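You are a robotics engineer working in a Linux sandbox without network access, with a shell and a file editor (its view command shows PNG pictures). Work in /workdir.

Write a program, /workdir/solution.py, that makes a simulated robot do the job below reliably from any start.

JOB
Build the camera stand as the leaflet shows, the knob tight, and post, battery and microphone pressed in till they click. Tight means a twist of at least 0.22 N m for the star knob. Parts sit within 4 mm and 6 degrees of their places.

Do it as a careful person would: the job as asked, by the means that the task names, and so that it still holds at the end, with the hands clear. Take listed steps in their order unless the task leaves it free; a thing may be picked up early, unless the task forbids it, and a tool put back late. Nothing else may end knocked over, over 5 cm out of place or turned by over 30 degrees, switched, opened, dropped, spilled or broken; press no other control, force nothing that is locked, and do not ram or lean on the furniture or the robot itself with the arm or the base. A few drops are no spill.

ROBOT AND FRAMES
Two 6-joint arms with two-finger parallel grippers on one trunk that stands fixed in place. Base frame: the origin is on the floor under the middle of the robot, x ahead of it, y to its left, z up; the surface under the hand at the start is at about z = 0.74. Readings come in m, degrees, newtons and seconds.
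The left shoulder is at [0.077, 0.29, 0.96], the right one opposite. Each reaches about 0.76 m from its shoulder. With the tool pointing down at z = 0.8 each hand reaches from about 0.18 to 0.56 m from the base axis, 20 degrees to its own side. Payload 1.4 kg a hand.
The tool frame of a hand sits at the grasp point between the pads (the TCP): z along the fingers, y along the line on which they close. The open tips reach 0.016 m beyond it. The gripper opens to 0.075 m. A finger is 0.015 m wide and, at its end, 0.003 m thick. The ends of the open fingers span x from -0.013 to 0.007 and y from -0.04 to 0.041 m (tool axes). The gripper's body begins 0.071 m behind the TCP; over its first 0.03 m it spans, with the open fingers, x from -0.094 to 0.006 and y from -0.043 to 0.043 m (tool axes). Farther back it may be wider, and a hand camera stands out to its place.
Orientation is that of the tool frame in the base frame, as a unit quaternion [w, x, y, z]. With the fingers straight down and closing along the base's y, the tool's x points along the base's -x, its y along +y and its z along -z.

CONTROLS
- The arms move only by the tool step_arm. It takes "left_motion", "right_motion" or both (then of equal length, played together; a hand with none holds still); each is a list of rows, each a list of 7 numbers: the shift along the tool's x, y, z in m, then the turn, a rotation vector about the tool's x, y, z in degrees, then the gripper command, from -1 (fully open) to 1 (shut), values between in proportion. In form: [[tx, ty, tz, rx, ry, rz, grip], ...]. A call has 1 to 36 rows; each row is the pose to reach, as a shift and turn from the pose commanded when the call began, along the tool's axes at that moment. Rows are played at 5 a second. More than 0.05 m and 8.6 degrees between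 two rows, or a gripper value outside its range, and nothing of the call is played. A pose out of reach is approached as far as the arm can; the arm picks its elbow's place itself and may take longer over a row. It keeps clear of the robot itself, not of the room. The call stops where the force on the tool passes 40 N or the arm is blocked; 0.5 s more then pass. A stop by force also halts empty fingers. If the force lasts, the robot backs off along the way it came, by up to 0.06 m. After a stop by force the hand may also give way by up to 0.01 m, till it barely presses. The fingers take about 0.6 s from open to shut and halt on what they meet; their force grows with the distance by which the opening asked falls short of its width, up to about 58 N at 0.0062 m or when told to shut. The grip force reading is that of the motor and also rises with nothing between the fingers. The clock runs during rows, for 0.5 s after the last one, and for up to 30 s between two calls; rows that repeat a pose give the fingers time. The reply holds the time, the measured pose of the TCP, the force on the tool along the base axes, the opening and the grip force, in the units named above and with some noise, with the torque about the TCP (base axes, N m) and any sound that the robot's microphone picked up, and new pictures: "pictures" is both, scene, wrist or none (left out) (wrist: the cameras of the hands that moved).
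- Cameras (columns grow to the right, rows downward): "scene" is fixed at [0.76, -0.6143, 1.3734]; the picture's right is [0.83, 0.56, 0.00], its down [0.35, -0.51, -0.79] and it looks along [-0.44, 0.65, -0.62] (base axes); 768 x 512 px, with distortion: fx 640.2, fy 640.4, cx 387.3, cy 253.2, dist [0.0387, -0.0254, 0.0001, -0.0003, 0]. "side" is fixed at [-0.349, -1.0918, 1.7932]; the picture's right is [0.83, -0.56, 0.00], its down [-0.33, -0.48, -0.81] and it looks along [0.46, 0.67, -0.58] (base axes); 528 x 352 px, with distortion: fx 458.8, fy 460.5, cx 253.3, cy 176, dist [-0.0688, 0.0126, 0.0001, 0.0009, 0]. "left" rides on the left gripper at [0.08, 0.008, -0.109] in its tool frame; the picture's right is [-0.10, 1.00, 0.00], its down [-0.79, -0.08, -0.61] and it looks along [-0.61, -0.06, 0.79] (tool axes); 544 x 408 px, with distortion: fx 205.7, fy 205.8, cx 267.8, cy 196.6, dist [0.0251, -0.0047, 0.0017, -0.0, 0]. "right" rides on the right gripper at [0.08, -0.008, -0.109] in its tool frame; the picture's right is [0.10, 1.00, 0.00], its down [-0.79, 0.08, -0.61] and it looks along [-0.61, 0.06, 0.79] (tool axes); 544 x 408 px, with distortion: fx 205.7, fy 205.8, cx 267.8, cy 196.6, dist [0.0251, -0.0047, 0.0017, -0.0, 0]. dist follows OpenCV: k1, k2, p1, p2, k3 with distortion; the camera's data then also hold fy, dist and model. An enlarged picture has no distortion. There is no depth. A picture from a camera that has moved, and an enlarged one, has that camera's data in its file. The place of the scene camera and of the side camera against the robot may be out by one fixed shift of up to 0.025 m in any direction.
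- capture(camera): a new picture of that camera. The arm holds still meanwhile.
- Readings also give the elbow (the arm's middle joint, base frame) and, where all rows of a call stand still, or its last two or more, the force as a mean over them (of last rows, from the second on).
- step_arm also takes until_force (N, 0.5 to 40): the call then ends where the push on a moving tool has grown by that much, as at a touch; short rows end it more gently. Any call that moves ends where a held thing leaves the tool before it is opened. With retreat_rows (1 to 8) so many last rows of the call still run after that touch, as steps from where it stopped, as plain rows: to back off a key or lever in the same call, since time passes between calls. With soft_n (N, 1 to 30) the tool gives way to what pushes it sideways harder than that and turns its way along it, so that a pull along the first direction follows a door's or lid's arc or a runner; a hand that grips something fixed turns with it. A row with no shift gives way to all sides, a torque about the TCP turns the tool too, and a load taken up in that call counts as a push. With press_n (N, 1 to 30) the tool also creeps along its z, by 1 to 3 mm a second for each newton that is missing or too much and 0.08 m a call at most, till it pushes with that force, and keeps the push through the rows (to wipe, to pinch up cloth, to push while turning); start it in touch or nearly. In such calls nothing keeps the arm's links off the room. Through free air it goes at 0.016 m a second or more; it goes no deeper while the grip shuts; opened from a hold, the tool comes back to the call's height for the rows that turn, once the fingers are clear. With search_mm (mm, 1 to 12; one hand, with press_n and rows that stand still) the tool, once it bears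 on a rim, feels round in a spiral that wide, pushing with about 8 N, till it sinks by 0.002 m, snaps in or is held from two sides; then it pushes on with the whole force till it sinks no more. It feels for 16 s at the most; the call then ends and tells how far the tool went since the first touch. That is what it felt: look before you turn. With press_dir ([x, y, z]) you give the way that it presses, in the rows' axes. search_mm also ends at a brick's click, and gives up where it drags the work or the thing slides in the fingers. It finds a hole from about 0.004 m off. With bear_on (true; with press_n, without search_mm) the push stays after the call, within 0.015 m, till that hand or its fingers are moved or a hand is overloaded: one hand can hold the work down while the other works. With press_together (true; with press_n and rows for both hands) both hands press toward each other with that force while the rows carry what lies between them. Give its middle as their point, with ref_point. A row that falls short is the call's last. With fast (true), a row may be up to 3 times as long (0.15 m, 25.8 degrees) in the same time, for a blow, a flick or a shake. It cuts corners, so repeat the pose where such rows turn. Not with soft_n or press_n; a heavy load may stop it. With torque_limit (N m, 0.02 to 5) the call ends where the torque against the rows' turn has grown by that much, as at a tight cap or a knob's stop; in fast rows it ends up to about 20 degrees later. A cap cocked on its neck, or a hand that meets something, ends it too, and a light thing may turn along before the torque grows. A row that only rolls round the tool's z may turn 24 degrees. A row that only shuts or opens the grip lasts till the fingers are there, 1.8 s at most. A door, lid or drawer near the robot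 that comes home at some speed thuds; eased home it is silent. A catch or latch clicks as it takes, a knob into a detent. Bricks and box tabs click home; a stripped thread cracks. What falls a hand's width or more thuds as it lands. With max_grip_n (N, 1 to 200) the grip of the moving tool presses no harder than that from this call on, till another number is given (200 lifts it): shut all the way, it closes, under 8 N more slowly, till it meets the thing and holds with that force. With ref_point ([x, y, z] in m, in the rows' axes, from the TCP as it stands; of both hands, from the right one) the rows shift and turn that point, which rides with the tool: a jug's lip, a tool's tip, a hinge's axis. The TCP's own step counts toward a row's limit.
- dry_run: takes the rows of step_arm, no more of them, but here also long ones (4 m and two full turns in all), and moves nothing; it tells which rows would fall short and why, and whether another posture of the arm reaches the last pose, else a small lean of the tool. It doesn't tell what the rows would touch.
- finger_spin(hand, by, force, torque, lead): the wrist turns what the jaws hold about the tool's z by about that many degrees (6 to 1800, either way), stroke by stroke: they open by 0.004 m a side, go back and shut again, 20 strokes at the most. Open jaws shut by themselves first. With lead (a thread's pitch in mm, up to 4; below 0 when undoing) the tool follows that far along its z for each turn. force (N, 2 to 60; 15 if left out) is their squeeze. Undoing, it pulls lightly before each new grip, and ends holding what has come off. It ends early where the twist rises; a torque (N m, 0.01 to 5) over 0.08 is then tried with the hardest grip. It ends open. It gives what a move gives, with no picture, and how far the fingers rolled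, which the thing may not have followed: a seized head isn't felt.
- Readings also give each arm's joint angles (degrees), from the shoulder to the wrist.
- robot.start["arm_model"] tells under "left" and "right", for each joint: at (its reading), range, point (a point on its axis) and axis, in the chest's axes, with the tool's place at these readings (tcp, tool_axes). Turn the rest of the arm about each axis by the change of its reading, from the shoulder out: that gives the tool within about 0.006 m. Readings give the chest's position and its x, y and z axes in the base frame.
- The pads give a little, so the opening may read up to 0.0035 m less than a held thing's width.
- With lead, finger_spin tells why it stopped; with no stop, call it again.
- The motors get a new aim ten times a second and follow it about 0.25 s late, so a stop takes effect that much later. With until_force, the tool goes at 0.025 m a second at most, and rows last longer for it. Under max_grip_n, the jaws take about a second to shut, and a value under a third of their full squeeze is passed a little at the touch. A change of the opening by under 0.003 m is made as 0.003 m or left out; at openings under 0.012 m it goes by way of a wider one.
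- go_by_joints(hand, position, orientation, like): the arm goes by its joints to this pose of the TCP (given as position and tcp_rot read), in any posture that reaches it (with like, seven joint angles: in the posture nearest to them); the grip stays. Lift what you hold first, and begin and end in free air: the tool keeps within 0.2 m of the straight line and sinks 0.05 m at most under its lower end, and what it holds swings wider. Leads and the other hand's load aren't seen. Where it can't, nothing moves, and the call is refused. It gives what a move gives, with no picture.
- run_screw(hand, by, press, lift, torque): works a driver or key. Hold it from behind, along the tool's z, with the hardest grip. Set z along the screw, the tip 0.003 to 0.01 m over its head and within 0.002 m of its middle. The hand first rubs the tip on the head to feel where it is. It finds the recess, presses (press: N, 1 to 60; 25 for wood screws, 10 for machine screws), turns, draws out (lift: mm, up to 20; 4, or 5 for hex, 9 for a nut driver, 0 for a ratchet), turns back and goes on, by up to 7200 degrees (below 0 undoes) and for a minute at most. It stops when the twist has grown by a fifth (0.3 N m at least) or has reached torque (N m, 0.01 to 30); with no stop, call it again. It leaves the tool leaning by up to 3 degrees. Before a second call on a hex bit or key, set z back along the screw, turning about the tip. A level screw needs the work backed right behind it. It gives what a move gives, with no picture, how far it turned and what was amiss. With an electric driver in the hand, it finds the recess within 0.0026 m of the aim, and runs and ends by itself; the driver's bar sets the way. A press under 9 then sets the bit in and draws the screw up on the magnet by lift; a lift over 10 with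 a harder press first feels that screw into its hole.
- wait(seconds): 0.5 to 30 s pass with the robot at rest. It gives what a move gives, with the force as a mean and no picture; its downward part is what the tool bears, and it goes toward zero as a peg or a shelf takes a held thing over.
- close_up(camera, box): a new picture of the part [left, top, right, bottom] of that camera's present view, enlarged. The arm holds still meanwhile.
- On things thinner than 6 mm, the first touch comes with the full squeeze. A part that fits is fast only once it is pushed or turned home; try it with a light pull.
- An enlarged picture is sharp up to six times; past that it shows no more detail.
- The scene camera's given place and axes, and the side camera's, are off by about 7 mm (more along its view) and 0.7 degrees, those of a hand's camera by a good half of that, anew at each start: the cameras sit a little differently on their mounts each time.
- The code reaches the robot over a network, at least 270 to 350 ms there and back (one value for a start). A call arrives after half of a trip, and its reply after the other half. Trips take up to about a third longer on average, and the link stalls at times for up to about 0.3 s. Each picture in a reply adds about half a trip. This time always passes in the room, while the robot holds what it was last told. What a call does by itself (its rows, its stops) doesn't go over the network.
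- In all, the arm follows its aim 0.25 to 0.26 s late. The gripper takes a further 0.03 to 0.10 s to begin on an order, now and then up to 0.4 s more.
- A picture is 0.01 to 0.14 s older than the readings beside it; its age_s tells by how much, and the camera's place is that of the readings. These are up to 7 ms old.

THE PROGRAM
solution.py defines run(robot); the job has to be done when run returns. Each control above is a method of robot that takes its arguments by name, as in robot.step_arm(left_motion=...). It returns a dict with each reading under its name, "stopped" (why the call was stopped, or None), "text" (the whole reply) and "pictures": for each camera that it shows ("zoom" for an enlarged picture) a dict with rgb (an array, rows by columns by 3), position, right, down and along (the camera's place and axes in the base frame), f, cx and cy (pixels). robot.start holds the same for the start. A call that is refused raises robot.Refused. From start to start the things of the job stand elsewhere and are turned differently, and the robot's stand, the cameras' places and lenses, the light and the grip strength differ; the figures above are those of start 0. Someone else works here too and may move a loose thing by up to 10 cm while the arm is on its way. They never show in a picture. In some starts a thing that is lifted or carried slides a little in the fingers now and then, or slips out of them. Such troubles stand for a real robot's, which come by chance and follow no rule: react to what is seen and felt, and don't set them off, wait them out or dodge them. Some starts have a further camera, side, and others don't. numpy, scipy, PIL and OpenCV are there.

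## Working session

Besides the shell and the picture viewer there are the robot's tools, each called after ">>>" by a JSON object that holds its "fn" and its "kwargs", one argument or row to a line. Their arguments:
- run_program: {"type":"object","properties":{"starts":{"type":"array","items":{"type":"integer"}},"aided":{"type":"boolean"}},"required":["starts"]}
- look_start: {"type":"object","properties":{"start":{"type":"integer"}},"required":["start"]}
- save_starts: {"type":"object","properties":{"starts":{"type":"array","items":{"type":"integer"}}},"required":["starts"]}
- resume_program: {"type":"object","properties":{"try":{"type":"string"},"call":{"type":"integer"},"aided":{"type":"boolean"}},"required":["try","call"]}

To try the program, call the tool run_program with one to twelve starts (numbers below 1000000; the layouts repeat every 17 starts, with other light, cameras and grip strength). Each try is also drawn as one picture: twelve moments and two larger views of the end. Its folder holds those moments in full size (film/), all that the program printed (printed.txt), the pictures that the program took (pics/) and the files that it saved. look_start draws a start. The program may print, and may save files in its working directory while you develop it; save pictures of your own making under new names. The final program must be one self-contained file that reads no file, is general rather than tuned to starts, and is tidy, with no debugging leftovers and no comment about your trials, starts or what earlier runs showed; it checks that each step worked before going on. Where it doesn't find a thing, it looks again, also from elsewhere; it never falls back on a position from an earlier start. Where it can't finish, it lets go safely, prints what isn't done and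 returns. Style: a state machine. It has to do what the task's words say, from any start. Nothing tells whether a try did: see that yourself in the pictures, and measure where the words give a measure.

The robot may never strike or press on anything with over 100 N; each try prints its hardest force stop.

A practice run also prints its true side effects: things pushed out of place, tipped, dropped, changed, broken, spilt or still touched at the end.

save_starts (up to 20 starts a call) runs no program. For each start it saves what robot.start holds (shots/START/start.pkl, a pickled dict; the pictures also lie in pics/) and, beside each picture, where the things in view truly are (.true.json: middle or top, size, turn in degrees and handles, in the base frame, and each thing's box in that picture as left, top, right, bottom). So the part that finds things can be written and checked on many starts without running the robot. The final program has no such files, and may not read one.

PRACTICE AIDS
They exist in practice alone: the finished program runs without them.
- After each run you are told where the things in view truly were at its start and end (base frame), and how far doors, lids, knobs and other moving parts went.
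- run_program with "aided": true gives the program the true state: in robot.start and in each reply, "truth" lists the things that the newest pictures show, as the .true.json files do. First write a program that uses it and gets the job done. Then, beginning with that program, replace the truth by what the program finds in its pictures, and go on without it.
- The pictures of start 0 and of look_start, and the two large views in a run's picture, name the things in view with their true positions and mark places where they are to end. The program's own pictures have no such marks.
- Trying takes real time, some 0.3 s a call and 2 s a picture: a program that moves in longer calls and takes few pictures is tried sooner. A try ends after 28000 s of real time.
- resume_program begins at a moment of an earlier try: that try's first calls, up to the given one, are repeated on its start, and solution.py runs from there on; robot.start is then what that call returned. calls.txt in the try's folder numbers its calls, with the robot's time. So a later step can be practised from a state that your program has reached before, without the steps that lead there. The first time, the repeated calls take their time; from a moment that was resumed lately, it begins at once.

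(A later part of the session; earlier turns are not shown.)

>>> {"fn": "run_program", "kwargs": {
  "starts": [51,60,62,63,64,52,53,58,59,61,65,66]
}}

```text
start 51: the program ran to its end; ended at 915 s after 401 calls; force stops 0; side effects: none; picture: runs/025_start51/film.png
truly, at the start (base frame, m): stand plate middle [0.41, -0.085, 0.76], turned -85.0 degrees; ring lamp middle [0.597, -0.044, 0.75], turned -113.0 degrees; square spacer middle [0.385, 0.208, 0.754], turned 133.0 degrees; camera arm middle [0.279, 0.049, 0.75], turned 87.0 degrees; video camera middle [0.366, -0.29, 0.78], turned 11.0 degrees; square post middle [0.539, 0.217, 0.838], turned -59.0 degrees; star knob middle [0.438, 0.076, 0.753], turned -103.0 degrees; camera battery middle [0.591, -0.193, 0.75], turned 155.0 degrees; microphone middle [0.255, 0.173, 0.75], turned -16.0 degrees; post block middle [0.511, 0.2, 0.757], turned -59.0 degrees; swap box lid flap middle [0.44, -0.398, 0.741], turned to 0.0 degrees (shut 90.0, open 0.0)
truly, at the end (base frame, m): stand plate middle [0.41, -0.085, 0.76], turned -85.0 degrees; ring lamp middle [0.41, -0.08, 0.862], turned -85.0 degrees; square spacer middle [0.404, -0.01, 0.886], turned 94.0 degrees; camera arm middle [0.409, -0.073, 0.91], turned -86.0 degrees; video camera middle [0.413, -0.12, 0.922], turned -85.0 degrees; square post middle [0.404, -0.01, 0.842], turned -175.0 degrees; star knob middle [0.404, -0.01, 0.933], turned 150.0 degrees; camera battery middle [0.413, -0.12, 0.966], turned 94.0 degrees; microphone middle [0.467, -0.158, 0.802], turned -81.0 degrees; post block middle [0.511, 0.2, 0.757], turned -59.0 degrees; swap box lid flap middle [0.44, -0.398, 0.741], turned to 0.0 degrees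 (shut 90.0, open 0.0); swap box left lid wing middle [0.324, -0.501, 0.741], turned to 0.0 degrees (shut 90.0, open 0.0); swap box lid middle [0.44, -0.504, 0.741], turned to 0.0 degrees (shut 90.0, open 0.0)
truly, parts that move: swap box lid flap turns from 90 (shut) to 0 (open) degrees: 0 at the start, 0 to 0 on the way, 0 at the end; swap box left lid wing turns from 90 (shut) to 0 (open) degrees: 0 at the start, 0 to 0 on the way, 0 at the end; swap box lid turns from 90 (shut) to 0 (open) degrees: 0 at the start, 0 to 0 on the way, 0 at the end; swap box right lid wing turns from 90 (shut) to 0 (open) degrees: 0 at the start, 0 to 0 on the way, 0 at the end; swap box left back ear turns from 90 (shut) to 0 (open) degrees: 0 at the start, 0 to 0 on the way, 0 at the end; swap box back wall turns from 90 (shut) to 0 (open) degrees: -0 at the start, -0 to -0 on the way, -0 at the end; swap box right back ear turns from 90 (shut) to 0 (open) degrees: 0 at the start, 0 to 0 on the way, 0 at the end

start 60: the program ran to its end; ended at 1095 s after 490 calls; force stops 0; side effects: none; picture: runs/025_start60/film.png
truly, at the start (base frame, m): stand plate middle [0.48, 0.025, 0.76], turned -90.0 degrees; ring lamp middle [0.641, 0.094, 0.75], turned -94.0 degrees; square spacer middle [0.539, 0.183, 0.754], turned 177.0 degrees; camera arm middle [0.339, 0.015, 0.75], turned 75.0 degrees; video camera middle [0.332, -0.135, 0.78], turned -71.0 degrees; square post middle [0.626, 0.302, 0.838], turned -68.0 degrees; star knob middle [0.32, 0.145, 0.753], turned -179.0 degrees; camera battery middle [0.38, -0.239, 0.75], turned 87.0 degrees; microphone middle [0.615, 0.252, 0.75], turned 89.0 degrees; swap box left lid wing middle [0.374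, -0.401, 0.741], turned to 0.0 degrees (shut 90.0, open 0.0); swap box left back ear middle [0.364, -0.516, 0.741], turned to 0.0 degrees (shut 90.0, open 0.0); swap box lid middle [0.49, -0.404, 0.741], turned to 0.0 degrees (shut 90.0, open 0.0); swap box left side middle [0.364, -0.632, 0.741], turned to 0.0 degrees (shut 90.0, open 0.0); swap box back wall middle [0.49, -0.515, 0.741], turned to -0.0 degrees (shut 90.0, open 0.0); swap box lid flap middle [0.49, -0.298, 0.741], turned to 0.0 degrees (shut 90.0, open 0.0); post block middle [0.596, 0.29, 0.757], turned -68.0 degrees
truly, at the end (base frame, m): stand plate middle [0.48, 0.025, 0.76], turned -90.0 degrees; ring lamp middle [0.48, 0.03, 0.862], turned -90.0 degrees; square spacer middle [0.48, 0.1, 0.886], turned 180.0 degrees; camera arm middle [0.48, 0.037, 0.91], turned -90.0 degrees; video camera middle [0.479, -0.01, 0.922], turned -90.0 degrees; square post middle [0.48, 0.1, 0.842], turned -90.0 degrees; star knob middle [0.48, 0.1, 0.933], turned 22.0 degrees; camera battery middle [0.479, -0.01, 0.966], turned 90.0 degrees; microphone middle [0.53, -0.053, 0.802], turned -82.0 degrees; swap box left lid wing middle [0.374, -0.401, 0.741], turned to 0.0 degrees (shut 90.0, open 0.0); swap box lid flap middle [0.49, -0.298, 0.741], turned to 0.0 degrees (shut 90.0, open 0.0); swap box lid middle [0.49, -0.404, 0.741], turned to 0.0 degrees (shut 90.0, open 0.0); post block middle [0.595, 0.289, 0.757], turned -68.0 degrees; swap box back wall middle [0.49, -0.515, 0.741], turned to -0.0 degrees (shut 90.0, open 0.0)
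truly, parts that move: swap box left lid wing turns from 90 (shut) to 0 (open) degrees: 0 at the start, 0 to 0 on the way, 0 at the end; swap box left back ear turns from 90 (shut) to 0 (open) degrees: 0 at the start, 0 to 0 on the way, 0 at the end; swap box lid turns from 90 (shut) to 0 (open) degrees: 0 at the start, 0 to 0 on the way, 0 at the end; swap box left side turns from 90 (shut) to 0 (open) degrees: 0 at the start, 0 to 0 on the way, 0 at the end; swap box back wall turns from 90 (shut) to 0 (open) degrees: -0 at the start, -0 to -0 on the way, -0 at the end; swap box lid flap turns from 90 (shut) to 0 (open) degrees: 0 at the start, 0 to 0 on the way, 0 at the end; swap box right lid wing turns from 90 (shut) to 0 (open) degrees: 0 at the start, 0 to 0 on the way, 0 at the end; swap box right back ear turns from 90 (shut) to 0 (open) degrees: 0 at the start, 0 to 0 on the way, 0 at the end

start 62: the program ran to its end; ended at 1074 s after 514 calls; force stops 0; side effects: none; picture: runs/025_start62/film.png
truly, at the start (base frame, m): stand plate middle [0.469, -0.15, 0.76], turned 95.0 degrees; ring lamp middle [0.622, -0.068, 0.75], turned -84.0 degrees; square spacer middle [0.436, 0.265, 0.754], turned 50.0 degrees; camera arm middle [0.328, -0.011, 0.75], turned 75.0 degrees; video camera middle [0.56, -0.308, 0.78], turned -46.0 degrees; square post middle [0.507, 0.107, 0.838], turned -62.0 degrees; star knob middle [0.513, 0.271, 0.753], turned -90.0 degrees; camera battery middle [0.333, -0.274, 0.75], turned 81.0 degrees; microphone middle [0.54, 0.067, 0.75], turned 125.0 degrees; post block middle [0.478, 0.092, 0.757], turned -62.0 degrees; swap box lid flap middle [0.49, -0.398, 0.741], turned to 0.0 degrees (shut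 90.0, open 0.0); swap box left lid wing middle [0.374, -0.501, 0.741], turned to 0.0 degrees (shut 90.0, open 0.0)
truly, at the end (base frame, m): stand plate middle [0.469, -0.15, 0.76], turned 95.0 degrees; ring lamp middle [0.47, -0.154, 0.862], turned 95.0 degrees; square spacer middle [0.476, -0.224, 0.886], turned 5.0 degrees; camera arm middle [0.47, -0.161, 0.91], turned 95.0 degrees; video camera middle [0.467, -0.115, 0.922], turned 95.0 degrees; square post middle [0.476, -0.224, 0.842], turned -85.0 degrees; star knob middle [0.476, -0.224, 0.933], turned 148.0 degrees; camera battery middle [0.467, -0.115, 0.966], turned 95.0 degrees; microphone middle [0.412, -0.076, 0.802], turned 116.0 degrees; post block middle [0.477, 0.091, 0.757], turned -62.0 degrees; swap box lid flap middle [0.49, -0.398, 0.741], turned to 0.0 degrees (shut 90.0, open 0.0); swap box left lid wing middle [0.374, -0.501, 0.741], turned to 0.0 degrees (shut 90.0, open 0.0); swap box lid middle [0.49, -0.504, 0.741], turned to 0.0 degrees (shut 90.0, open 0.0)
truly, parts that move: swap box lid flap turns from 90 (shut) to 0 (open) degrees: 0 at the start, 0 to 0 on the way, 0 at the end; swap box left lid wing turns from 90 (shut) to 0 (open) degrees: 0 at the start, 0 to 0 on the way, 0 at the end; swap box lid turns from 90 (shut) to 0 (open) degrees: 0 at the start, 0 to 0 on the way, 0 at the end; swap box right lid wing turns from 90 (shut) to 0 (open) degrees: 0 at the start, 0 to 0 on the way, 0 at the end; swap box back wall turns from 90 (shut) to 0 (open) degrees: -0 at the start, -0 to -0 on the way, -0 at the end; swap box left back ear turns from 90 (shut) to 0 (open) degrees: 0 at the start, 0 to 0 on the way, 0 at the end

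start 63: the program ran to its end; ended at 1013 s after 453 calls; force stops 0; side effects: none; picture: runs/025_start63/film.png
truly, at the start (base frame, m): stand plate middle [0.483, -0.112, 0.76], turned -94.0 degrees; ring lamp middle [0.629, -0.106, 0.75], turned -85.0 degrees; square spacer middle [0.41, 0.206, 0.754], turned -160.0 degrees; camera arm middle [0.335, 0.073, 0.75], turned -75.0 degrees; video camera middle [0.349, -0.293, 0.78], turned 119.0 degrees; square post middle [0.51, 0.084, 0.838], turned -67.0 degrees; star knob middle [0.315, -0.168, 0.753], turned 88.0 degrees; camera battery middle [0.486, -0.264, 0.75], turned 110.0 degrees; microphone middle [0.546, 0.137, 0.75], turned 64.0 degrees; swap box lid flap middle [0.49, -0.398, 0.741], turned to 0.0 degrees (shut 90.0, open 0.0); post block middle [0.48, 0.071, 0.757], turned -67.0 degrees; swap box left lid wing middle [0.374, -0.501, 0.741], turned to 0.0 degrees (shut 90.0, open 0.0); swap box lid middle [0.49, -0.504, 0.741], turned to 0.0 degrees (shut 90.0, open 0.0)
truly, at the end (base frame, m): stand plate middle [0.483, -0.112, 0.76], turned -94.0 degrees; ring lamp middle [0.483, -0.107, 0.862], turned -95.0 degrees; square spacer middle [0.489, -0.037, 0.886], turned 175.0 degrees; camera arm middle [0.483, -0.1, 0.91], turned -95.0 degrees; video camera middle [0.479, -0.146, 0.922], turned -95.0 degrees; square post middle [0.489, -0.037, 0.842], turned -5.0 degrees; star knob middle [0.489, -0.037, 0.933], turned -50.0 degrees; camera battery middle [0.479, -0.146, 0.966], turned 85.0 degrees; microphone middle [0.527, -0.193, 0.802], turned -102.0 degrees; post block middle [0.48, 0.071, 0.757], turned -67.0 degrees; swap box lid flap middle [0.496,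 -0.401, 0.742], turned to -0.1 degrees (shut 90.0, open 0.0); swap box left lid wing middle [0.379, -0.502, 0.742], turned to 0.0 degrees (shut 90.0, open 0.0); swap box lid middle [0.495, -0.507, 0.742], turned to 0.0 degrees (shut 90.0, open 0.0)
truly, parts that move: swap box lid flap turns from 90 (shut) to 0 (open) degrees: 0 at the start, -0.1 to 0 on the way, -0.1 at the end; swap box left lid wing turns from 90 (shut) to 0 (open) degrees: 0 at the start, 0 to 0 on the way, 0 at the end; swap box lid turns from 90 (shut) to 0 (open) degrees: 0 at the start, 0 to 0 on the way, 0 at the end; swap box right lid wing turns from 90 (shut) to 0 (open) degrees: 0 at the start, 0 to 0 on the way, -0 at the end; swap box right back ear turns from 90 (shut) to 0 (open) degrees: 0 at the start, 0 to 0 on the way, 0 at the end; swap box back wall turns from 90 (shut) to 0 (open) degrees: -0 at the start, -0 to -0 on the way, 0 at the end; swap box left back ear turns from 90 (shut) to 0 (open) degrees: 0 at the start, 0 to 0.1 on the way, 0.1 at the end

start 64: the program ran to its end; ended at 1186 s after 569 calls; force stops 0; side effects: none; picture: runs/025_start64/film.png
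truly, at the start (base frame, m): stand plate middle [0.441, -0.02, 0.76], turned -91.0 degrees; ring lamp middle [0.607, -0.011, 0.75], turned 91.0 degrees; square spacer middle [0.338, 0.148, 0.754], turned 166.0 degrees; camera arm middle [0.303, -0.089, 0.75], turned -72.0 degrees; video camera middle [0.537, -0.192, 0.78], turned -25.0 degrees; square post middle [0.619, 0.199, 0.838], turned -98.0 degrees; star knob middle [0.375, 0.221, 0.753], turned -31.0 degrees; camera battery middle [0.283, -0.213, 0.75], turned 91.0 degrees; microphone middle [0.541, 0.17, 0.75], turned 97.0 degrees; swap box lid flap middle [0.44, -0.348, 0.741], turned to 0.0 degrees (shut 90.0, open 0.0); post block middle [0.587, 0.204, 0.757], turned -98.0 degrees; swap box left lid wing middle [0.324, -0.451, 0.741], turned to 0.0 degrees (shut 90.0, open 0.0); swap box lid middle [0.44, -0.454, 0.741], turned to 0.0 degrees (shut 90.0, open 0.0)
truly, at the end (base frame, m): stand plate middle [0.441, -0.02, 0.76], turned -91.0 degrees; ring lamp middle [0.441, -0.016, 0.862], turned -91.0 degrees; square spacer middle [0.442, 0.055, 0.886], turned 179.0 degrees; camera arm middle [0.441, -0.009, 0.91], turned -91.0 degrees; video camera middle [0.441, -0.056, 0.922], turned -92.0 degrees; square post middle [0.442, 0.055, 0.842], turned -91.0 degrees; star knob middle [0.442, 0.055, 0.933], turned -157.0 degrees; camera battery middle [0.441, -0.056, 0.966], turned 88.0 degrees; microphone middle [0.49, -0.099, 0.802], turned -47.0 degrees; swap box lid flap middle [0.44, -0.348, 0.741], turned to 0.0 degrees (shut 90.0, open 0.0); swap box left lid wing middle [0.324, -0.451, 0.741], turned to 0.0 degrees (shut 90.0, open 0.0); swap box lid middle [0.44, -0.454, 0.741], turned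 to 0.0 degrees (shut 90.0, open 0.0); post block middle [0.586, 0.204, 0.757], turned -98.0 degrees; swap box left back ear middle [0.314, -0.566, 0.741], turned to 0.0 degrees (shut 90.0, open 0.0); swap box right lid wing middle [0.556, -0.451, 0.741], turned to 0.0 degrees (shut 90.0, open 0.0)
truly, parts that move: swap box lid flap turns from 90 (shut) to 0 (open) degrees: 0 at the start, 0 to 0 on the way, 0 at the end; swap box left lid wing turns from 90 (shut) to 0 (open) degrees: 0 at the start, 0 to 0 on the way, 0 at the end; swap box lid turns from 90 (shut) to 0 (open) degrees: 0 at the start, 0 to 0 on the way, 0 at the end; swap box left back ear turns from 90 (shut) to 0 (open) degrees: 0 at the start, 0 to 0 on the way, 0 at the end; swap box right lid wing turns from 90 (shut) to 0 (open) degrees: 0 at the start, 0 to 0 on the way, 0 at the end; swap box back wall turns from 90 (shut) to 0 (open) degrees: -0 at the start, -0 to -0 on the way, -0 at the end; swap box right back ear turns from 90 (shut) to 0 (open) degrees: 0 at the start, 0 to 0 on the way, 0 at the end

start 52: the program ran to its end; ended at 1047 s after 485 calls; force stops 0; side effects: none; picture: runs/025_start52/film.png
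truly, at the start (base frame, m): stand plate middle [0.439, 0.068, 0.76], turned -89.0 degrees; ring lamp middle [0.581, 0.158, 0.75], turned 93.0 degrees; square spacer middle [0.287, 0.274, 0.754], turned 108.0 degrees; camera arm middle [0.291, 0.051, 0.75], turned 82.0 degrees; video camera middle [0.587, -0.118, 0.78], turned -48.0 degrees; square post middle [0.581, 0.353, 0.838], turned -86.0 degrees; star knob middle [0.392, 0.23, 0.753], turned -75.0 degrees; camera battery middle [0.374, -0.082, 0.75], turned 89.0 degrees; microphone middle [0.388, 0.329, 0.75], turned 81.0 degrees; post block middle [0.548, 0.351, 0.757], turned -86.0 degrees; swap box lid flap middle [0.44, -0.248, 0.741], turned to 0.0 degrees (shut 90.0, open 0.0); swap box left lid wing middle [0.324, -0.351, 0.741], turned to 0.0 degrees (shut 90.0, open 0.0); swap box lid middle [0.44, -0.354, 0.741], turned to 0.0 degrees (shut 90.0, open 0.0)
truly, at the end (base frame, m): stand plate middle [0.439, 0.068, 0.76], turned -89.0 degrees; ring lamp middle [0.438, 0.073, 0.862], turned -89.0 degrees; square spacer middle [0.438, 0.143, 0.886], turned -179.0 degrees; camera arm middle [0.439, 0.079, 0.91], turned -90.0 degrees; video camera middle [0.439, 0.033, 0.922], turned -90.0 degrees; square post middle [0.438, 0.143, 0.842], turned -89.0 degrees; star knob middle [0.438, 0.143, 0.933], turned 146.0 degrees; camera battery middle [0.439, 0.033, 0.966], turned 91.0 degrees; microphone middle [0.489, -0.009, 0.802], turned -65.0 degrees; swap box left lid wing middle [0.324, -0.351, 0.741], turned to 0.0 degrees (shut 90.0, open 0.0); swap box lid flap middle [0.44, -0.248, 0.741], turned to 0.0 degrees (shut 90.0, open 0.0); swap box lid middle [0.44, -0.354, 0.741], turned to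 0.0 degrees (shut 90.0, open 0.0); swap box left back ear middle [0.314, -0.466, 0.741], turned to 0.0 degrees (shut 90.0, open 0.0); swap box back wall middle [0.44, -0.465, 0.741], turned to -0.0 degrees (shut 90.0, open 0.0); post block middle [0.548, 0.351, 0.757], turned -86.0 degrees; swap box right lid wing middle [0.556, -0.351, 0.741], turned to 0.0 degrees (shut 90.0, open 0.0)
truly, parts that move: swap box lid flap turns from 90 (shut) to 0 (open) degrees: 0 at the start, 0 to 0 on the way, 0 at the end; swap box left lid wing turns from 90 (shut) to 0 (open) degrees: 0 at the start, 0 to 0 on the way, 0 at the end; swap box lid turns from 90 (shut) to 0 (open) degrees: 0 at the start, 0 to 0 on the way, 0 at the end; swap box left back ear turns from 90 (shut) to 0 (open) degrees: 0 at the start, 0 to 0 on the way, 0 at the end; swap box back wall turns from 90 (shut) to 0 (open) degrees: -0 at the start, -0 to -0 on the way, -0 at the end; swap box right lid wing turns from 90 (shut) to 0 (open) degrees: 0 at the start, 0 to 0 on the way, 0 at the end; swap box left side turns from 90 (shut) to 0 (open) degrees: 0 at the start, 0 to 0 on the way, 0 at the end; swap box right back ear turns from 90 (shut) to 0 (open) degrees: 0 at the start, 0 to 0 on the way, 0 at the end

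start 53: the program ran to its end; ended at 935 s after 426 calls; force stops 0; side effects: none; picture: runs/025_start53/film.png
truly, at the start (base frame, m): stand plate middle [0.473, -0.063, 0.76], turned 87.0 degrees; ring lamp middle [0.635, -0.047, 0.75], turned 78.0 degrees; square spacer middle [0.436, 0.076, 0.754], turned -164.0 degrees; camera arm middle [0.337, -0.071, 0.75], turned -81.0 degrees; video camera middle [0.456, -0.254, 0.78], turned -174.0 degrees; square post middle [0.508, 0.164, 0.838], turned -96.0 degrees; star knob middle [0.72, 0.242, 0.753], turned 37.0 degrees; camera battery middle [0.333, 0.07, 0.75], turned -144.0 degrees; microphone middle [0.672, 0.137, 0.75], turned 176.0 degrees; post block middle [0.476, 0.167, 0.757], turned -96.0 degrees; swap box lid flap middle [0.49, -0.348, 0.741], turned to 0.0 degrees (shut 90.0, open 0.0); swap box left lid wing middle [0.374, -0.451, 0.741], turned to 0.0 degrees (shut 90.0, open 0.0); swap box lid middle [0.49, -0.454, 0.741], turned to 0.0 degrees (shut 90.0, open 0.0)
truly, at the end (base frame, m): stand plate middle [0.473, -0.063, 0.76], turned 87.0 degrees; ring lamp middle [0.473, -0.068, 0.862], turned 86.0 degrees; square spacer middle [0.468, -0.138, 0.886], turned 176.0 degrees; camera arm middle [0.473, -0.074, 0.91], turned 86.0 degrees; video camera middle [0.475, -0.028, 0.922], turned 86.0 degrees; square post middle [0.468, -0.138, 0.842], turned -94.0 degrees; star knob middle [0.468, -0.138, 0.933], turned -102.0 degrees; camera battery middle [0.475, -0.028, 0.966], turned -94.0 degrees; microphone middle [0.427, 0.018, 0.802], turned 141.0 degrees; post block middle [0.474, 0.167, 0.757], turned -96.0 degrees; swap box left lid wing middle [0.374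, -0.451, 0.741], turned to 0.0 degrees (shut 90.0, open 0.0); swap box lid flap middle [0.49, -0.348, 0.741], turned to 0.0 degrees (shut 90.0, open 0.0); swap box lid middle [0.49, -0.454, 0.741], turned to 0.0 degrees (shut 90.0, open 0.0); swap box left back ear middle [0.364, -0.566, 0.741], turned to 0.0 degrees (shut 90.0, open 0.0)
truly, parts that move: swap box lid flap turns from 90 (shut) to 0 (open) degrees: 0 at the start, 0 to 0 on the way, 0 at the end; swap box left lid wing turns from 90 (shut) to 0 (open) degrees: 0 at the start, 0 to 0 on the way, 0 at the end; swap box lid turns from 90 (shut) to 0 (open) degrees: 0 at the start, 0 to 0 on the way, 0 at the end; swap box left back ear turns from 90 (shut) to 0 (open) degrees: 0 at the start, 0 to 0 on the way, 0 at the end; swap box right lid wing turns from 90 (shut) to 0 (open) degrees: 0 at the start, 0 to 0 on the way, 0 at the end; swap box back wall turns from 90 (shut) to 0 (open) degrees: -0 at the start, -0 to -0 on the way, -0 at the end; swap box right back ear turns from 90 (shut) to 0 (open) degrees: 0 at the start, 0 to 0 on the way, 0 at the end

start 58: the program ran to its end; ended at 1049 s after 467 calls; force stops 0; side effects: none; picture: runs/025_start58/film.png
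truly, at the start (base frame, m): stand plate middle [0.4, -0.036, 0.76], turned 91.0 degrees; ring lamp middle [0.628, -0.124, 0.75], turned 98.0 degrees; square spacer middle [0.534, 0.292, 0.754], turned 143.0 degrees; camera arm middle [0.361, 0.193, 0.75], turned 114.0 degrees; video camera middle [0.552, -0.285, 0.78], turned -163.0 degrees; square post middle [0.547, 0.166, 0.838], turned -93.0 degrees; star knob middle [0.541, 0.033, 0.753], turned 121.0 degrees; camera battery middle [0.351, -0.24, 0.75], turned -169.0 degrees; microphone middle [0.535, -0.101, 0.75], turned 63.0 degrees; post block middle [0.514, 0.168, 0.757], turned -93.0 degrees; swap box lid flap middle [0.49, -0.398, 0.741], turned to 0.0 degrees (shut 90.0, open 0.0)
truly, at the end (base frame, m): stand plate middle [0.4, -0.036, 0.76], turned 91.0 degrees; ring lamp middle [0.4, -0.041, 0.862], turned 91.0 degrees; square spacer middle [0.402, -0.111, 0.886], turned 1.0 degrees; camera arm middle [0.4, -0.047, 0.91], turned 91.0 degrees; video camera middle [0.399, -0.002, 0.922], turned 92.0 degrees; square post middle [0.402, -0.111, 0.842], turned -178.0 degrees; star knob middle [0.402, -0.111, 0.933], turned -35.0 degrees; camera battery middle [0.399, -0.002, 0.966], turned -89.0 degrees; microphone middle [0.348, 0.041, 0.802], turned 143.0 degrees; post block middle [0.514, 0.168, 0.757], turned -93.0 degrees; swap box lid flap middle [0.49, -0.398, 0.741], turned to 0.0 degrees (shut 90.0, open 0.0); swap box left lid wing middle [0.374, -0.501, 0.741], turned to 0.0 degrees (shut 90.0, open 0.0); swap box lid middle [0.49, -0.504, 0.741], turned to 0.0 degrees (shut 90.0, open 0.0)
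truly, parts that move: swap box lid flap turns from 90 (shut) to 0 (open) degrees: 0 at the start, 0 to 0 on the way, 0 at the end; swap box left lid wing turns from 90 (shut) to 0 (open) degrees: 0 at the start, 0 to 0 on the way, 0 at the end; swap box lid turns from 90 (shut) to 0 (open) degrees: 0 at the start, 0 to 0 on the way, 0 at the end; swap box right lid wing turns from 90 (shut) to 0 (open) degrees: 0 at the start, 0 to 0 on the way, 0 at the end; swap box right back ear turns from 90 (shut) to 0 (open) degrees: 0 at the start, 0 to 0 on the way, 0 at the end; swap box back wall turns from 90 (shut) to 0 (open) degrees: -0 at the start, -0 to -0 on the way, -0 at the end; swap box left back ear turns from 90 (shut) to 0 (open) degrees: 0 at the start, 0 to 0 on the way, 0 at the end

start 59: the program ran to its end; ended at 2188 s after 1177 calls; force stops 0; side effects: rig battery on the floor; picture: runs/025_start59/film.png
truly, at the start (base frame, m): stand plate middle [0.484, -0.058, 0.76], turned -96.0 degrees; ring lamp middle [0.649, -0.117, 0.75], turned -97.0 degrees; square spacer middle [0.653, 0.065, 0.754], turned 127.0 degrees; camera arm middle [0.345, 0.01, 0.75], turned -85.0 degrees; video camera middle [0.415, -0.328, 0.78], turned 7.0 degrees; square post middle [0.612, 0.152, 0.838], turned -77.0 degrees; star knob middle [0.334, 0.239, 0.753], turned -6.0 degrees; camera battery middle [0.345, -0.15, 0.75], turned -16.0 degrees; microphone middle [0.51, 0.178, 0.75], turned 59.0 degrees; swap box lid flap middle [0.49, -0.398, 0.741], turned to 0.0 degrees (shut 90.0, open 0.0); post block middle [0.58, 0.145, 0.757], turned -77.0 degrees; swap box left lid wing middle [0.374, -0.501, 0.741], turned to 0.0 degrees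 (shut 90.0, open 0.0)
truly, at the end (base frame, m): stand plate middle [0.484, -0.058, 0.76], turned -96.0 degrees; ring lamp middle [0.484, -0.054, 0.862], turned -96.0 degrees; square spacer middle [0.492, 0.016, 0.886], turned 174.0 degrees; camera arm middle [0.485, -0.047, 0.91], turned -96.0 degrees; video camera middle [0.48, -0.093, 0.922], turned -96.0 degrees; square post middle [0.492, 0.016, 0.842], turned -96.0 degrees; star knob middle [0.492, 0.016, 0.933], turned -113.0 degrees; camera battery middle [0.493, 0.083, 0.016], turned 36.0 degrees; microphone middle [0.51, 0.178, 0.75], turned 59.0 degrees; swap box lid flap middle [0.49, -0.398, 0.741], turned to 0.0 degrees (shut 90.0, open 0.0); swap box left lid wing middle [0.374, -0.501, 0.741], turned to 0.0 degrees (shut 90.0, open 0.0); post block middle [0.577, 0.146, 0.757], turned -77.0 degrees; swap box lid middle [0.49, -0.504, 0.741], turned to 0.0 degrees (shut 90.0, open 0.0)
truly, parts that move: swap box lid flap turns from 90 (shut) to 0 (open) degrees: 0 at the start, 0 to 0 on the way, 0 at the end; swap box left lid wing turns from 90 (shut) to 0 (open) degrees: 0 at the start, 0 to 0 on the way, 0 at the end; swap box lid turns from 90 (shut) to 0 (open) degrees: 0 at the start, 0 to 0 on the way, 0 at the end; swap box left back ear turns from 90 (shut) to 0 (open) degrees: 0 at the start, 0 to 0 on the way, 0 at the end; swap box right lid wing turns from 90 (shut) to 0 (open) degrees: 0 at the start, 0 to 0 on the way, 0 at the end; swap box back wall turns from 90 (shut) to 0 (open) degrees: -0 at the start, -0 to -0 on the way, -0 at the end; swap box right back ear turns from 90 (shut) to 0 (open) degrees: 0 at the start, 0 to 0 on the way, 0 at the end; swap box left side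 turns from 90 (shut) to 0 (open) degrees: 0 at the start, 0 to 0 on the way, 0 at the end
Not done: the battery is not mounted, the microphone is not mounted

start 61: the program ran to its end; ended at 879 s after 397 calls; force stops 0; side effects: none; picture: runs/025_start61/film.png
truly, at the start (base frame, m): stand plate middle [0.384, -0.108, 0.76], turned -84.0 degrees; ring lamp middle [0.534, -0.083, 0.75], turned -88.0 degrees; square spacer middle [0.414, 0.186, 0.754], turned 139.0 degrees; camera arm middle [0.247, -0.094, 0.75], turned -98.0 degrees; video camera middle [0.469, -0.308, 0.78], turned 96.0 degrees; square post middle [0.475, 0.094, 0.838], turned -79.0 degrees; star knob middle [0.235, 0.254, 0.753], turned 136.0 degrees; camera battery middle [0.33, -0.313, 0.75], turned 138.0 degrees; microphone middle [0.253, 0.058, 0.75], turned 122.0 degrees; post block middle [0.443, 0.088, 0.757], turned -79.0 degrees; swap box lid flap middle [0.39, -0.398, 0.741], turned to 0.0 degrees (shut 90.0, open 0.0); stand leaflet middle [0.716, -0.076, 0.873], turned -95.0 degrees; swap box left lid wing middle [0.274, -0.501, 0.741], turned to 0.0 degrees (shut 90.0, open 0.0)
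truly, at the end (base frame, m): stand plate middle [0.384, -0.108, 0.76], turned -84.0 degrees; ring lamp middle [0.383, -0.103, 0.862], turned -85.0 degrees; square spacer middle [0.377, -0.033, 0.886], turned 95.0 degrees; camera arm middle [0.383, -0.096, 0.91], turned -85.0 degrees; video camera middle [0.387, -0.143, 0.922], turned -85.0 degrees; square post middle [0.376, -0.033, 0.842], turned -174.0 degrees; star knob middle [0.376, -0.033, 0.933], turned 89.0 degrees; camera battery middle [0.387, -0.143, 0.966], turned 95.0 degrees; microphone middle [0.441, -0.18, 0.802], turned -124.0 degrees; swap box lid flap middle [0.39, -0.398, 0.741], turned to 0.0 degrees (shut 90.0, open 0.0); post block middle [0.443, 0.088, 0.757], turned -79.0 degrees; swap box left lid wing middle [0.274, -0.501, 0.741], turned to 0.0 degrees (shut 90.0, open 0.0); swap box lid middle [0.39, -0.504, 0.741], turned to 0.0 degrees (shut 90.0, open 0.0); swap box right lid wing middle [0.506, -0.501, 0.741], turned to 0.0 degrees (shut 90.0, open 0.0)
truly, parts that move: swap box lid flap turns from 90 (shut) to 0 (open) degrees: 0 at the start, 0 to 0 on the way, 0 at the end; swap box left lid wing turns from 90 (shut) to 0 (open) degrees: 0 at the start, 0 to 0 on the way, 0 at the end; swap box lid turns from 90 (shut) to 0 (open) degrees: 0 at the start, 0 to 0 on the way, 0 at the end; swap box right lid wing turns from 90 (shut) to 0 (open) degrees: 0 at the start, 0 to 0 on the way, 0 at the end; swap box right back ear turns from 90 (shut) to 0 (open) degrees: 0 at the start, 0 to 0 on the way, 0 at the end; swap box back wall turns from 90 (shut) to 0 (open) degrees: -0 at the start, -0 to -0 on the way, -0 at the end; swap box left back ear turns from 90 (shut) to 0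 (open) degrees: 0 at the start, 0 to 0 on the way, 0 at the end

start 65: the program ran to its end; ended at 1162 s after 519 calls; force stops 0; side effects: none; picture: runs/025_start65/film.png
truly, at the start (base frame, m): stand plate middle [0.371, -0.064, 0.76], turned 92.0 degrees; ring lamp middle [0.529, -0.124, 0.75], turned -87.0 degrees; square spacer middle [0.452, 0.235, 0.754], turned 49.0 degrees; camera arm middle [0.241, -0.14, 0.75], turned -97.0 degrees; video camera middle [0.419, -0.232, 0.78], turned -110.0 degrees; square post middle [0.527, 0.097, 0.838], turned -106.0 degrees; star knob middle [0.346, 0.13, 0.753], turned -132.0 degrees; camera battery middle [0.323, -0.269, 0.75], turned -175.0 degrees; microphone middle [0.479, 0.214, 0.75], turned 132.0 degrees; post block middle [0.496, 0.106, 0.757], turned -106.0 degrees; swap box lid flap middle [0.39, -0.398, 0.741], turned to 0.0 degrees (shut 90.0, open 0.0); stand leaflet middle [0.749, -0.109, 0.873], turned -85.0 degrees
truly, at the end (base frame, m): stand plate middle [0.371, -0.064, 0.76], turned 92.0 degrees; ring lamp middle [0.372, -0.069, 0.862], turned 92.0 degrees; square spacer middle [0.374, -0.139, 0.886], turned 2.0 degrees; camera arm middle [0.372, -0.076, 0.91], turned 92.0 degrees; video camera middle [0.37, -0.03, 0.922], turned 92.0 degrees; square post middle [0.374, -0.139, 0.842], turned -178.0 degrees; star knob middle [0.374, -0.139, 0.933], turned 87.0 degrees; camera battery middle [0.37, -0.03, 0.966], turned 93.0 degrees; microphone middle [0.318, 0.012, 0.802], turned 100.0 degrees; swap box lid flap middle [0.39, -0.398, 0.741], turned to 0.0 degrees (shut 90.0, open 0.0); post block middle [0.495, 0.106, 0.757], turned -106.0 degrees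; swap box left lid wing middle [0.274, -0.501, 0.741], turned to 0.0 degrees (shut 90.0, open 0.0); swap box lid middle [0.39, -0.504, 0.741], turned to 0.0 degrees (shut 90.0, open 0.0); swap box right lid wing middle [0.506, -0.501, 0.741], turned to 0.0 degrees (shut 90.0, open 0.0)
truly, parts that move: swap box lid flap turns from 90 (shut) to 0 (open) degrees: 0 at the start, 0 to 0 on the way, 0 at the end; swap box left lid wing turns from 90 (shut) to 0 (open) degrees: 0 at the start, 0 to 0 on the way, 0 at the end; swap box lid turns from 90 (shut) to 0 (open) degrees: 0 at the start, 0 to 0 on the way, 0 at the end; swap box right lid wing turns from 90 (shut) to 0 (open) degrees: 0 at the start, 0 to 0 on the way, 0 at the end; swap box left back ear turns from 90 (shut) to 0 (open) degrees: 0 at the start, 0 to 0 on the way, 0 at the end; swap box back wall turns from 90 (shut) to 0 (open) degrees: -0 at the start, -0 to -0 on the way, -0 at the end

start 66: the program ran to its end; ended at 961 s after 432 calls; force stops 0; side effects: none; picture: runs/025_start66/film.png
truly, at the start (base frame, m): stand plate middle [0.48, -0.025, 0.76], turned -90.0 degrees; ring lamp middle [0.658, -0.015, 0.75], turned -65.0 degrees; square spacer middle [0.553, 0.122, 0.754], turned 7.0 degrees; camera arm middle [0.339, 0.032, 0.75], turned -99.0 degrees; video camera middle [0.525, -0.199, 0.78], turned 101.0 degrees; square post middle [0.601, 0.253, 0.838], turned -60.0 degrees; star knob middle [0.39, 0.26, 0.753], turned 93.0 degrees; camera battery middle [0.393, -0.218, 0.75], turned 152.0 degrees; microphone middle [0.688, 0.197, 0.75], turned 16.0 degrees; swap box lid flap middle [0.49, -0.348, 0.741], turned to 0.0 degrees (shut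 90.0, open 0.0); post block middle [0.573, 0.237, 0.757], turned -60.0 degrees; swap box left lid wing middle [0.374, -0.451, 0.741], turned to 0.0 degrees (shut 90.0, open 0.0); swap box lid middle [0.49, -0.454, 0.741], turned to 0.0 degrees (shut 90.0, open 0.0)
truly, at the end (base frame, m): stand plate middle [0.48, -0.025, 0.76], turned -90.0 degrees; ring lamp middle [0.48, -0.02, 0.862], turned -90.0 degrees; square spacer middle [0.48, 0.05, 0.886], turned 90.0 degrees; camera arm middle [0.48, -0.014, 0.91], turned -91.0 degrees; video camera middle [0.478, -0.061, 0.922], turned -90.0 degrees; square post middle [0.48, 0.05, 0.842], turned -90.0 degrees; star knob middle [0.48, 0.05, 0.933], turned -36.0 degrees; camera battery middle [0.478, -0.061, 0.966], turned 90.0 degrees; microphone middle [0.53, -0.103, 0.802], turned -98.0 degrees; swap box left lid wing middle [0.374, -0.451, 0.741], turned to 0.0 degrees (shut 90.0, open 0.0); swap box lid flap middle [0.49, -0.348, 0.741], turned to 0.0 degrees (shut 90.0, open 0.0); post block middle [0.572, 0.237, 0.757], turned -60.0 degrees; swap box lid middle [0.49, -0.454, 0.741], turned to 0.0 degrees (shut 90.0, open 0.0); swap box left back ear middle [0.364, -0.566, 0.741], turned to 0.0 degrees (shut 90.0, open 0.0)
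truly, parts that move: swap box lid flap turns from 90 (shut) to 0 (open) degrees: 0 at the start, 0 to 0 on the way, 0 at the end; swap box left lid wing turns from 90 (shut) to 0 (open) degrees: 0 at the start, 0 to 0 on the way, 0 at the end; swap box lid turns from 90 (shut) to 0 (open) degrees: 0 at the start, 0 to 0 on the way, 0 at the end; swap box left back ear turns from 90 (shut) to 0 (open) degrees: 0 at the start, 0 to 0 on the way, 0 at the end; swap box right lid wing turns from 90 (shut) to 0 (open) degrees: 0 at the start, 0 to 0 on the way, 0 at the end; swap box back wall turns from 90 (shut) to 0 (open) degrees: -0 at the start, -0 to -0 on the way, -0 at the end; swap box right back ear turns from 90 (shut) to 0 (open) degrees: 0 at the start, 0 to 0 on the way, 0 at the end
```

```bash
cd /workdir; for r in runs/025*; do echo == $r; grep -E '!!|left the tool|shifted' $r/log.txt | cut -c1-220 | head -20; done; cat dev/lg.sh
```

```text
== runs/025_start51
202   shifted spacer spacer
281   shifted arm arm
735   shifted camera camera
== runs/025_start52
40   shifted block block
74   shifted post post
113   shifted block block
148   shifted lamp lamp
364 !! MISHAP the knob is not where it was
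380   shifted knob knob
733   shifted camera camera
745   shifted camera camera
== runs/025_start53
59   shifted post post
65   shifted post post
184   shifted spacer spacer
274   shifted arm arm
335   shifted knob knob
704   shifted block block
704   shifted camera camera
710   shifted camera camera
741   shifted block block
792   shifted camera plate
== runs/025_start58
187 !! MISHAP the spacer cannot be taken as planned
231   shifted post plate
231   shifted lamp plate
727 !! MISHAP the fingers did not close on the camera as planned
751 !! MISHAP the fingers did not close on the camera as planned
861   shifted battery battery
919   shifted microphone microphone
== runs/025_start59
0   shifted block block
123   shifted post post
135   shifted post post
164   shifted block block
378   shifted arm arm
378 !! MISHAP the arm has slid in the fingers
936     mv r 28 [ 429.3 -244.1 1000.8] lead [ 14.98  21.62 -33.32   5.    10.32  63.26] F [2.1 1.1 0.2] w0.0 heard: thud stopped in row 14 (right hand): the held thing left the tool; the commanded pose is now the measure
938 !! MISHAP stopped in row 14 (right hand): the held thing left the tool; the commanded pose is now the measured one
977   shifted camera camera
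1012   shifted camera camera
1047   shifted camera camera
1082   shifted camera camera
1100   shifted camera camera
1151     mv r 33 [ 260.1 -197.5  976.6] lead [  4.68  56.19 -69.22   9.62  29.87  81.11] F [-0.6  0.3 -0.5] w0.0 heard: thud stopped in row 10 (right hand): the held thing left the tool; the commanded pose is now the mea
1153 !! MISHAP stopped in row 10 (right hand): the held thing left the tool; the commanded pose is now the measured one
1350   shifted block block
1392   shifted block block
1680 !! MISHAP no way to take the battery
1868 !! MISHAP no way to take the battery
1990 !! MISHAP no way to take the battery
== runs/025_start60
140   shifted post post
338   shifted arm arm
466   shifted arm plate
841 !! MISHAP the camera has slid in the fingers
== runs/025_start61
0   shifted block block
198   shifted spacer spacer
659   shifted camera camera
659   shifted camera camera
776   shifted battery battery
== runs/025_start62
72   shifted post post
198   shifted lamp lamp
204   shifted lamp lamp
331   shifted spacer plate
769 !! MISHAP the camera cannot be taken as planned
811   shifted camera camera
974   shifted microphone microphone
== runs/025_start63
75   shifted post post
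163   shifted lamp lamp
283   shifted spacer plate
378   shifted arm plate
378   shifted knob knob
385   shifted knob knob
822   shifted battery battery
878   shifted battery plate
878   shifted camera plate
949   shifted microphone microphone
== runs/025_start64
71   shifted microphone microphone
100     mv r 19 [ 372.8 -240.   766.1] lead [-0.07  0.37 -0.06  0.18 -0.21 -0.02] F [0. 0. 1.] w0.0 stopped in row 11 (right hand): the held thing left the tool; the commanded pose is now the measured one
159   shifted post block
164 !! MISHAP the hand does not get to the post
331   shifted post plate
391   shifted spacer spacer
444   shifted lamp plate
444   shifted spacer spacer
508   shifted spacer plate
586   shifted arm plate
1024   shifted battery battery
1044   shifted microphone microphone
1122   shifted microphone microphone
1122   shifted microphone microphone
== runs/025_start65
51   shifted post block
230   shifted spacer spacer
236   shifted post plate
236   shifted spacer spacer
282 !! MISHAP the arm is not where it was
329 !! MISHAP the arm is not seen in the hand
351   shifted arm arm
405   shifted spacer plate
444   shifted arm arm
444   shifted post plate
450   shifted arm arm
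889   shifted camera camera
889   shifted camera camera
972   shifted camera plate
1039   shifted camera plate
1076   shifted microphone microphone
1080     mv l 36 [436.9 209.6 795.3] lead [  13.28  -22.04   40.03  -19.4    -6.76 -105.  ] F [-0.7 -0.5 -0.1] w0.0 stopped in row 6 (left hand): the held thing left the tool; the commanded pose is now the measured one
1082 !! MISHAP stopped in row 6 (left hand): the held thing left the tool; the commanded pose is now the measured one
1100   shifted microphone microphone
1109   shifted microphone microphone
== runs/025_start66
262   shifted spacer plate
798   shifted battery battery
812   shifted camera plate
824   shifted battery plate
959   shifted battery plate
#!/bin/bash
# lg.sh RUN from to [extra-exclude] : condensed log between sim times
awk -v a=$2 -v b=$3 '$1>=a && $1<=b' /workdir/runs/$1/log.txt | grep -v "${4:-^[0-9]*   fit\| mv .*w[0-9.]*$}" | grep -v 'guesses\|^[0-9]* mark\| belief \|route .* 1.0 60 [0-9]\|  carry True' | cut -c1-${W:-170}
```

View /workdir/runs/025_start59/film.png

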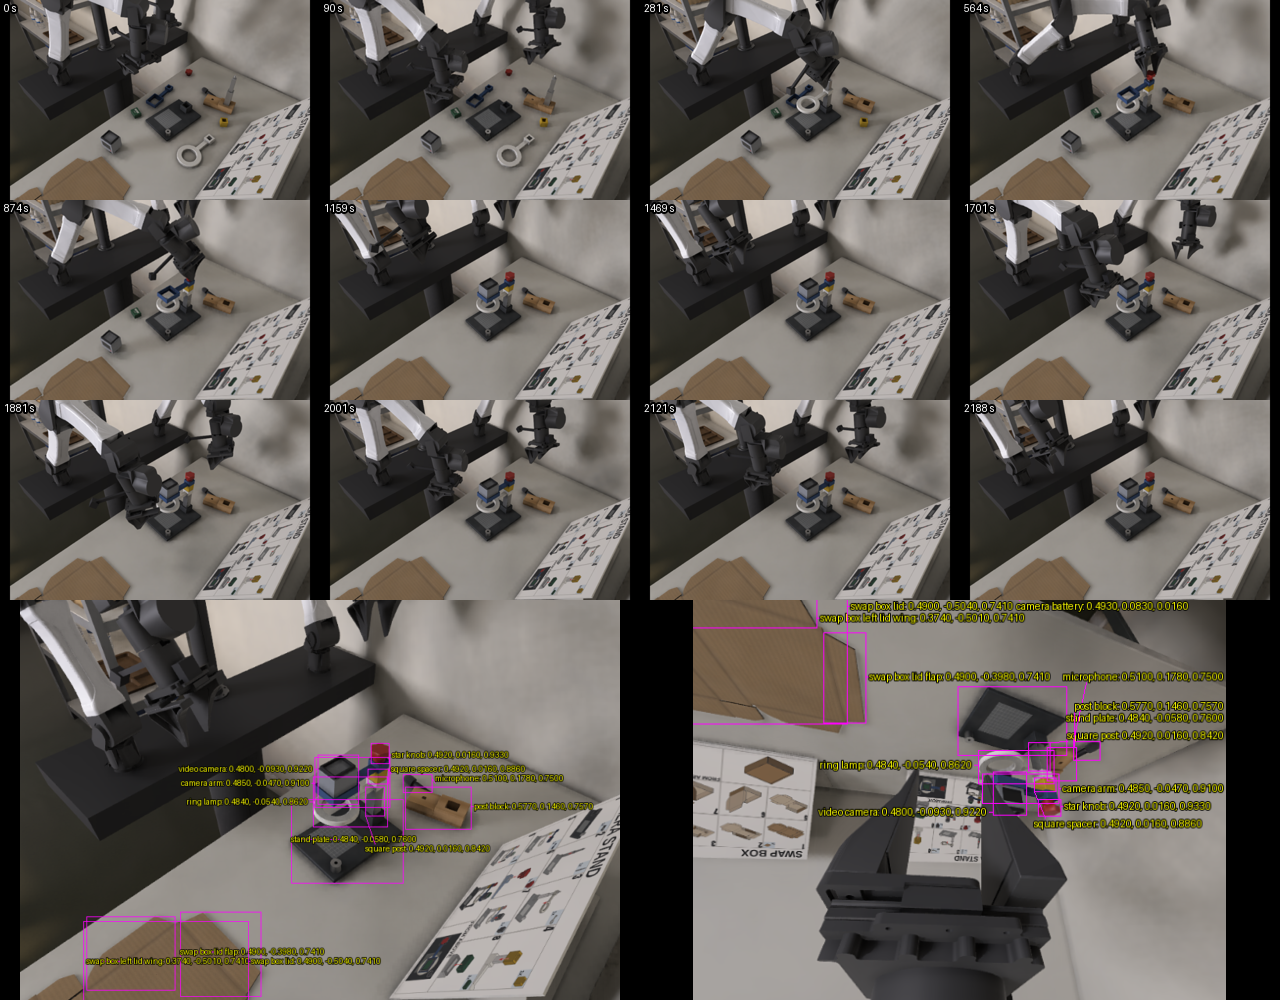

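```bash
cd /workdir; W=200 dev/lg.sh 025_start59 900 960 'fit' | tail -40; echo ......; W=200 dev/lg.sh 025_start59 1095 1200 'fit' | tail -60
```

```text
901 turned 19 2302 [ 0.02 -0.04  0.76] [4.71 1.02 3.03]
904 == check_knob knob call 413
907 knob height -0.48661070942744233
907 == next_step knob call 416
907 == look_ahead camera call 417
907 == choose camera call 417
907 plan camera 0 False ('right', 0.93, 0.056, [0.0, -3.0, 62.0], 'skew', 0, 'tilt', 15, None)
907 == approach camera call 417
925 pick miss [-1.41  0.53 -0.19] [ 0.08  0.02 -0.11]
925 == grasp camera call 426
927 grasped 0.0556 0.056
929 == carry camera call 428
929 plan camera 0 False ('right', 0.63, 0.056, [0.0, -2.0, 63.0], 'skew', 0, 'tilt', 15, None)
936     mv r 28 [ 429.3 -244.1 1000.8] lead [ 14.98  21.62 -33.32   5.    10.32  63.26] F [2.1 1.1 0.2] w0.0 heard: thud stopped in row 14 (right hand): the held thing left the tool; the commanded pos
938 !! MISHAP stopped in row 14 (right hand): the held thing left the tool; the commanded pose is now the measured one
938 == recover camera call 433
940 == retrieve camera call 434
943 verdicts camera 0.49 [None, True] up [-0.    1.   -0.03]
943 == next_step camera call 443
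943 == look_ahead camera call 444
943 == choose camera call 444
943 plan camera 0 False ('right', 8.15, 0.056, [0.0, 3.0, 58.0], 'skew', 0, 'tilt', 6, [0.37, 0.02])
943 == approach camera call 444
......
1100   shifted camera camera
1100 misplaced [ 0.67 -0.55 36.03] [-0.5  -1.   -0.17] sigma [0.19 0.15 0.2 ] [True, True] [True, True]
1100 == insert camera call 515
1107 sunk [-1.5  -0.69 15.22] [-2.  -0.9 -2.6]
1115 wiggled [-0.61 -1.47  6.45] [ 5.2  1.7 -2. ]
1115 == lower camera call 517
1119 home [-1.75  0.06  1.75] [ 2.  -0.3  0.4]
1119 == release camera call 518
1125 == check_seat camera call 523
1125 seated camera [ 0.13 -0.11  1.48] [-0.24  0.12  0.17]
1125 == next_step camera call 523
1125 == look_ahead battery call 524
1125 == choose battery call 524
1125 plan battery 0 False ('right', 1.54, 0.042, [0.0, 5.0, 29.0], 'skew', 0, 'tilt', 23, None)
1125 == approach battery call 524
1142 pick miss [-1.65 -0.7   0.56] [ 0.06 -0.18 -0.02]
1142 == grasp battery call 533
1144 grasped 0.0408 0.042
1146 == carry battery call 535
1146 plan battery 0 False ('right', 0.67, 0.042, [-0.0, 2.0, 28.0], 'skew', 0, 'tilt', 23, None)
1151     mv r 33 [ 260.1 -197.5  976.6] lead [  4.68  56.19 -69.22   9.62  29.87  81.11] F [-0.6  0.3 -0.5] w0.0 heard: thud stopped in row 10 (right hand): the held thing left the tool; the commanded
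1153 !! MISHAP stopped in row 10 (right hand): the held thing left the tool; the commanded pose is now the measured one
1153 == recover battery call 540
1155 == retrieve battery call 541
```

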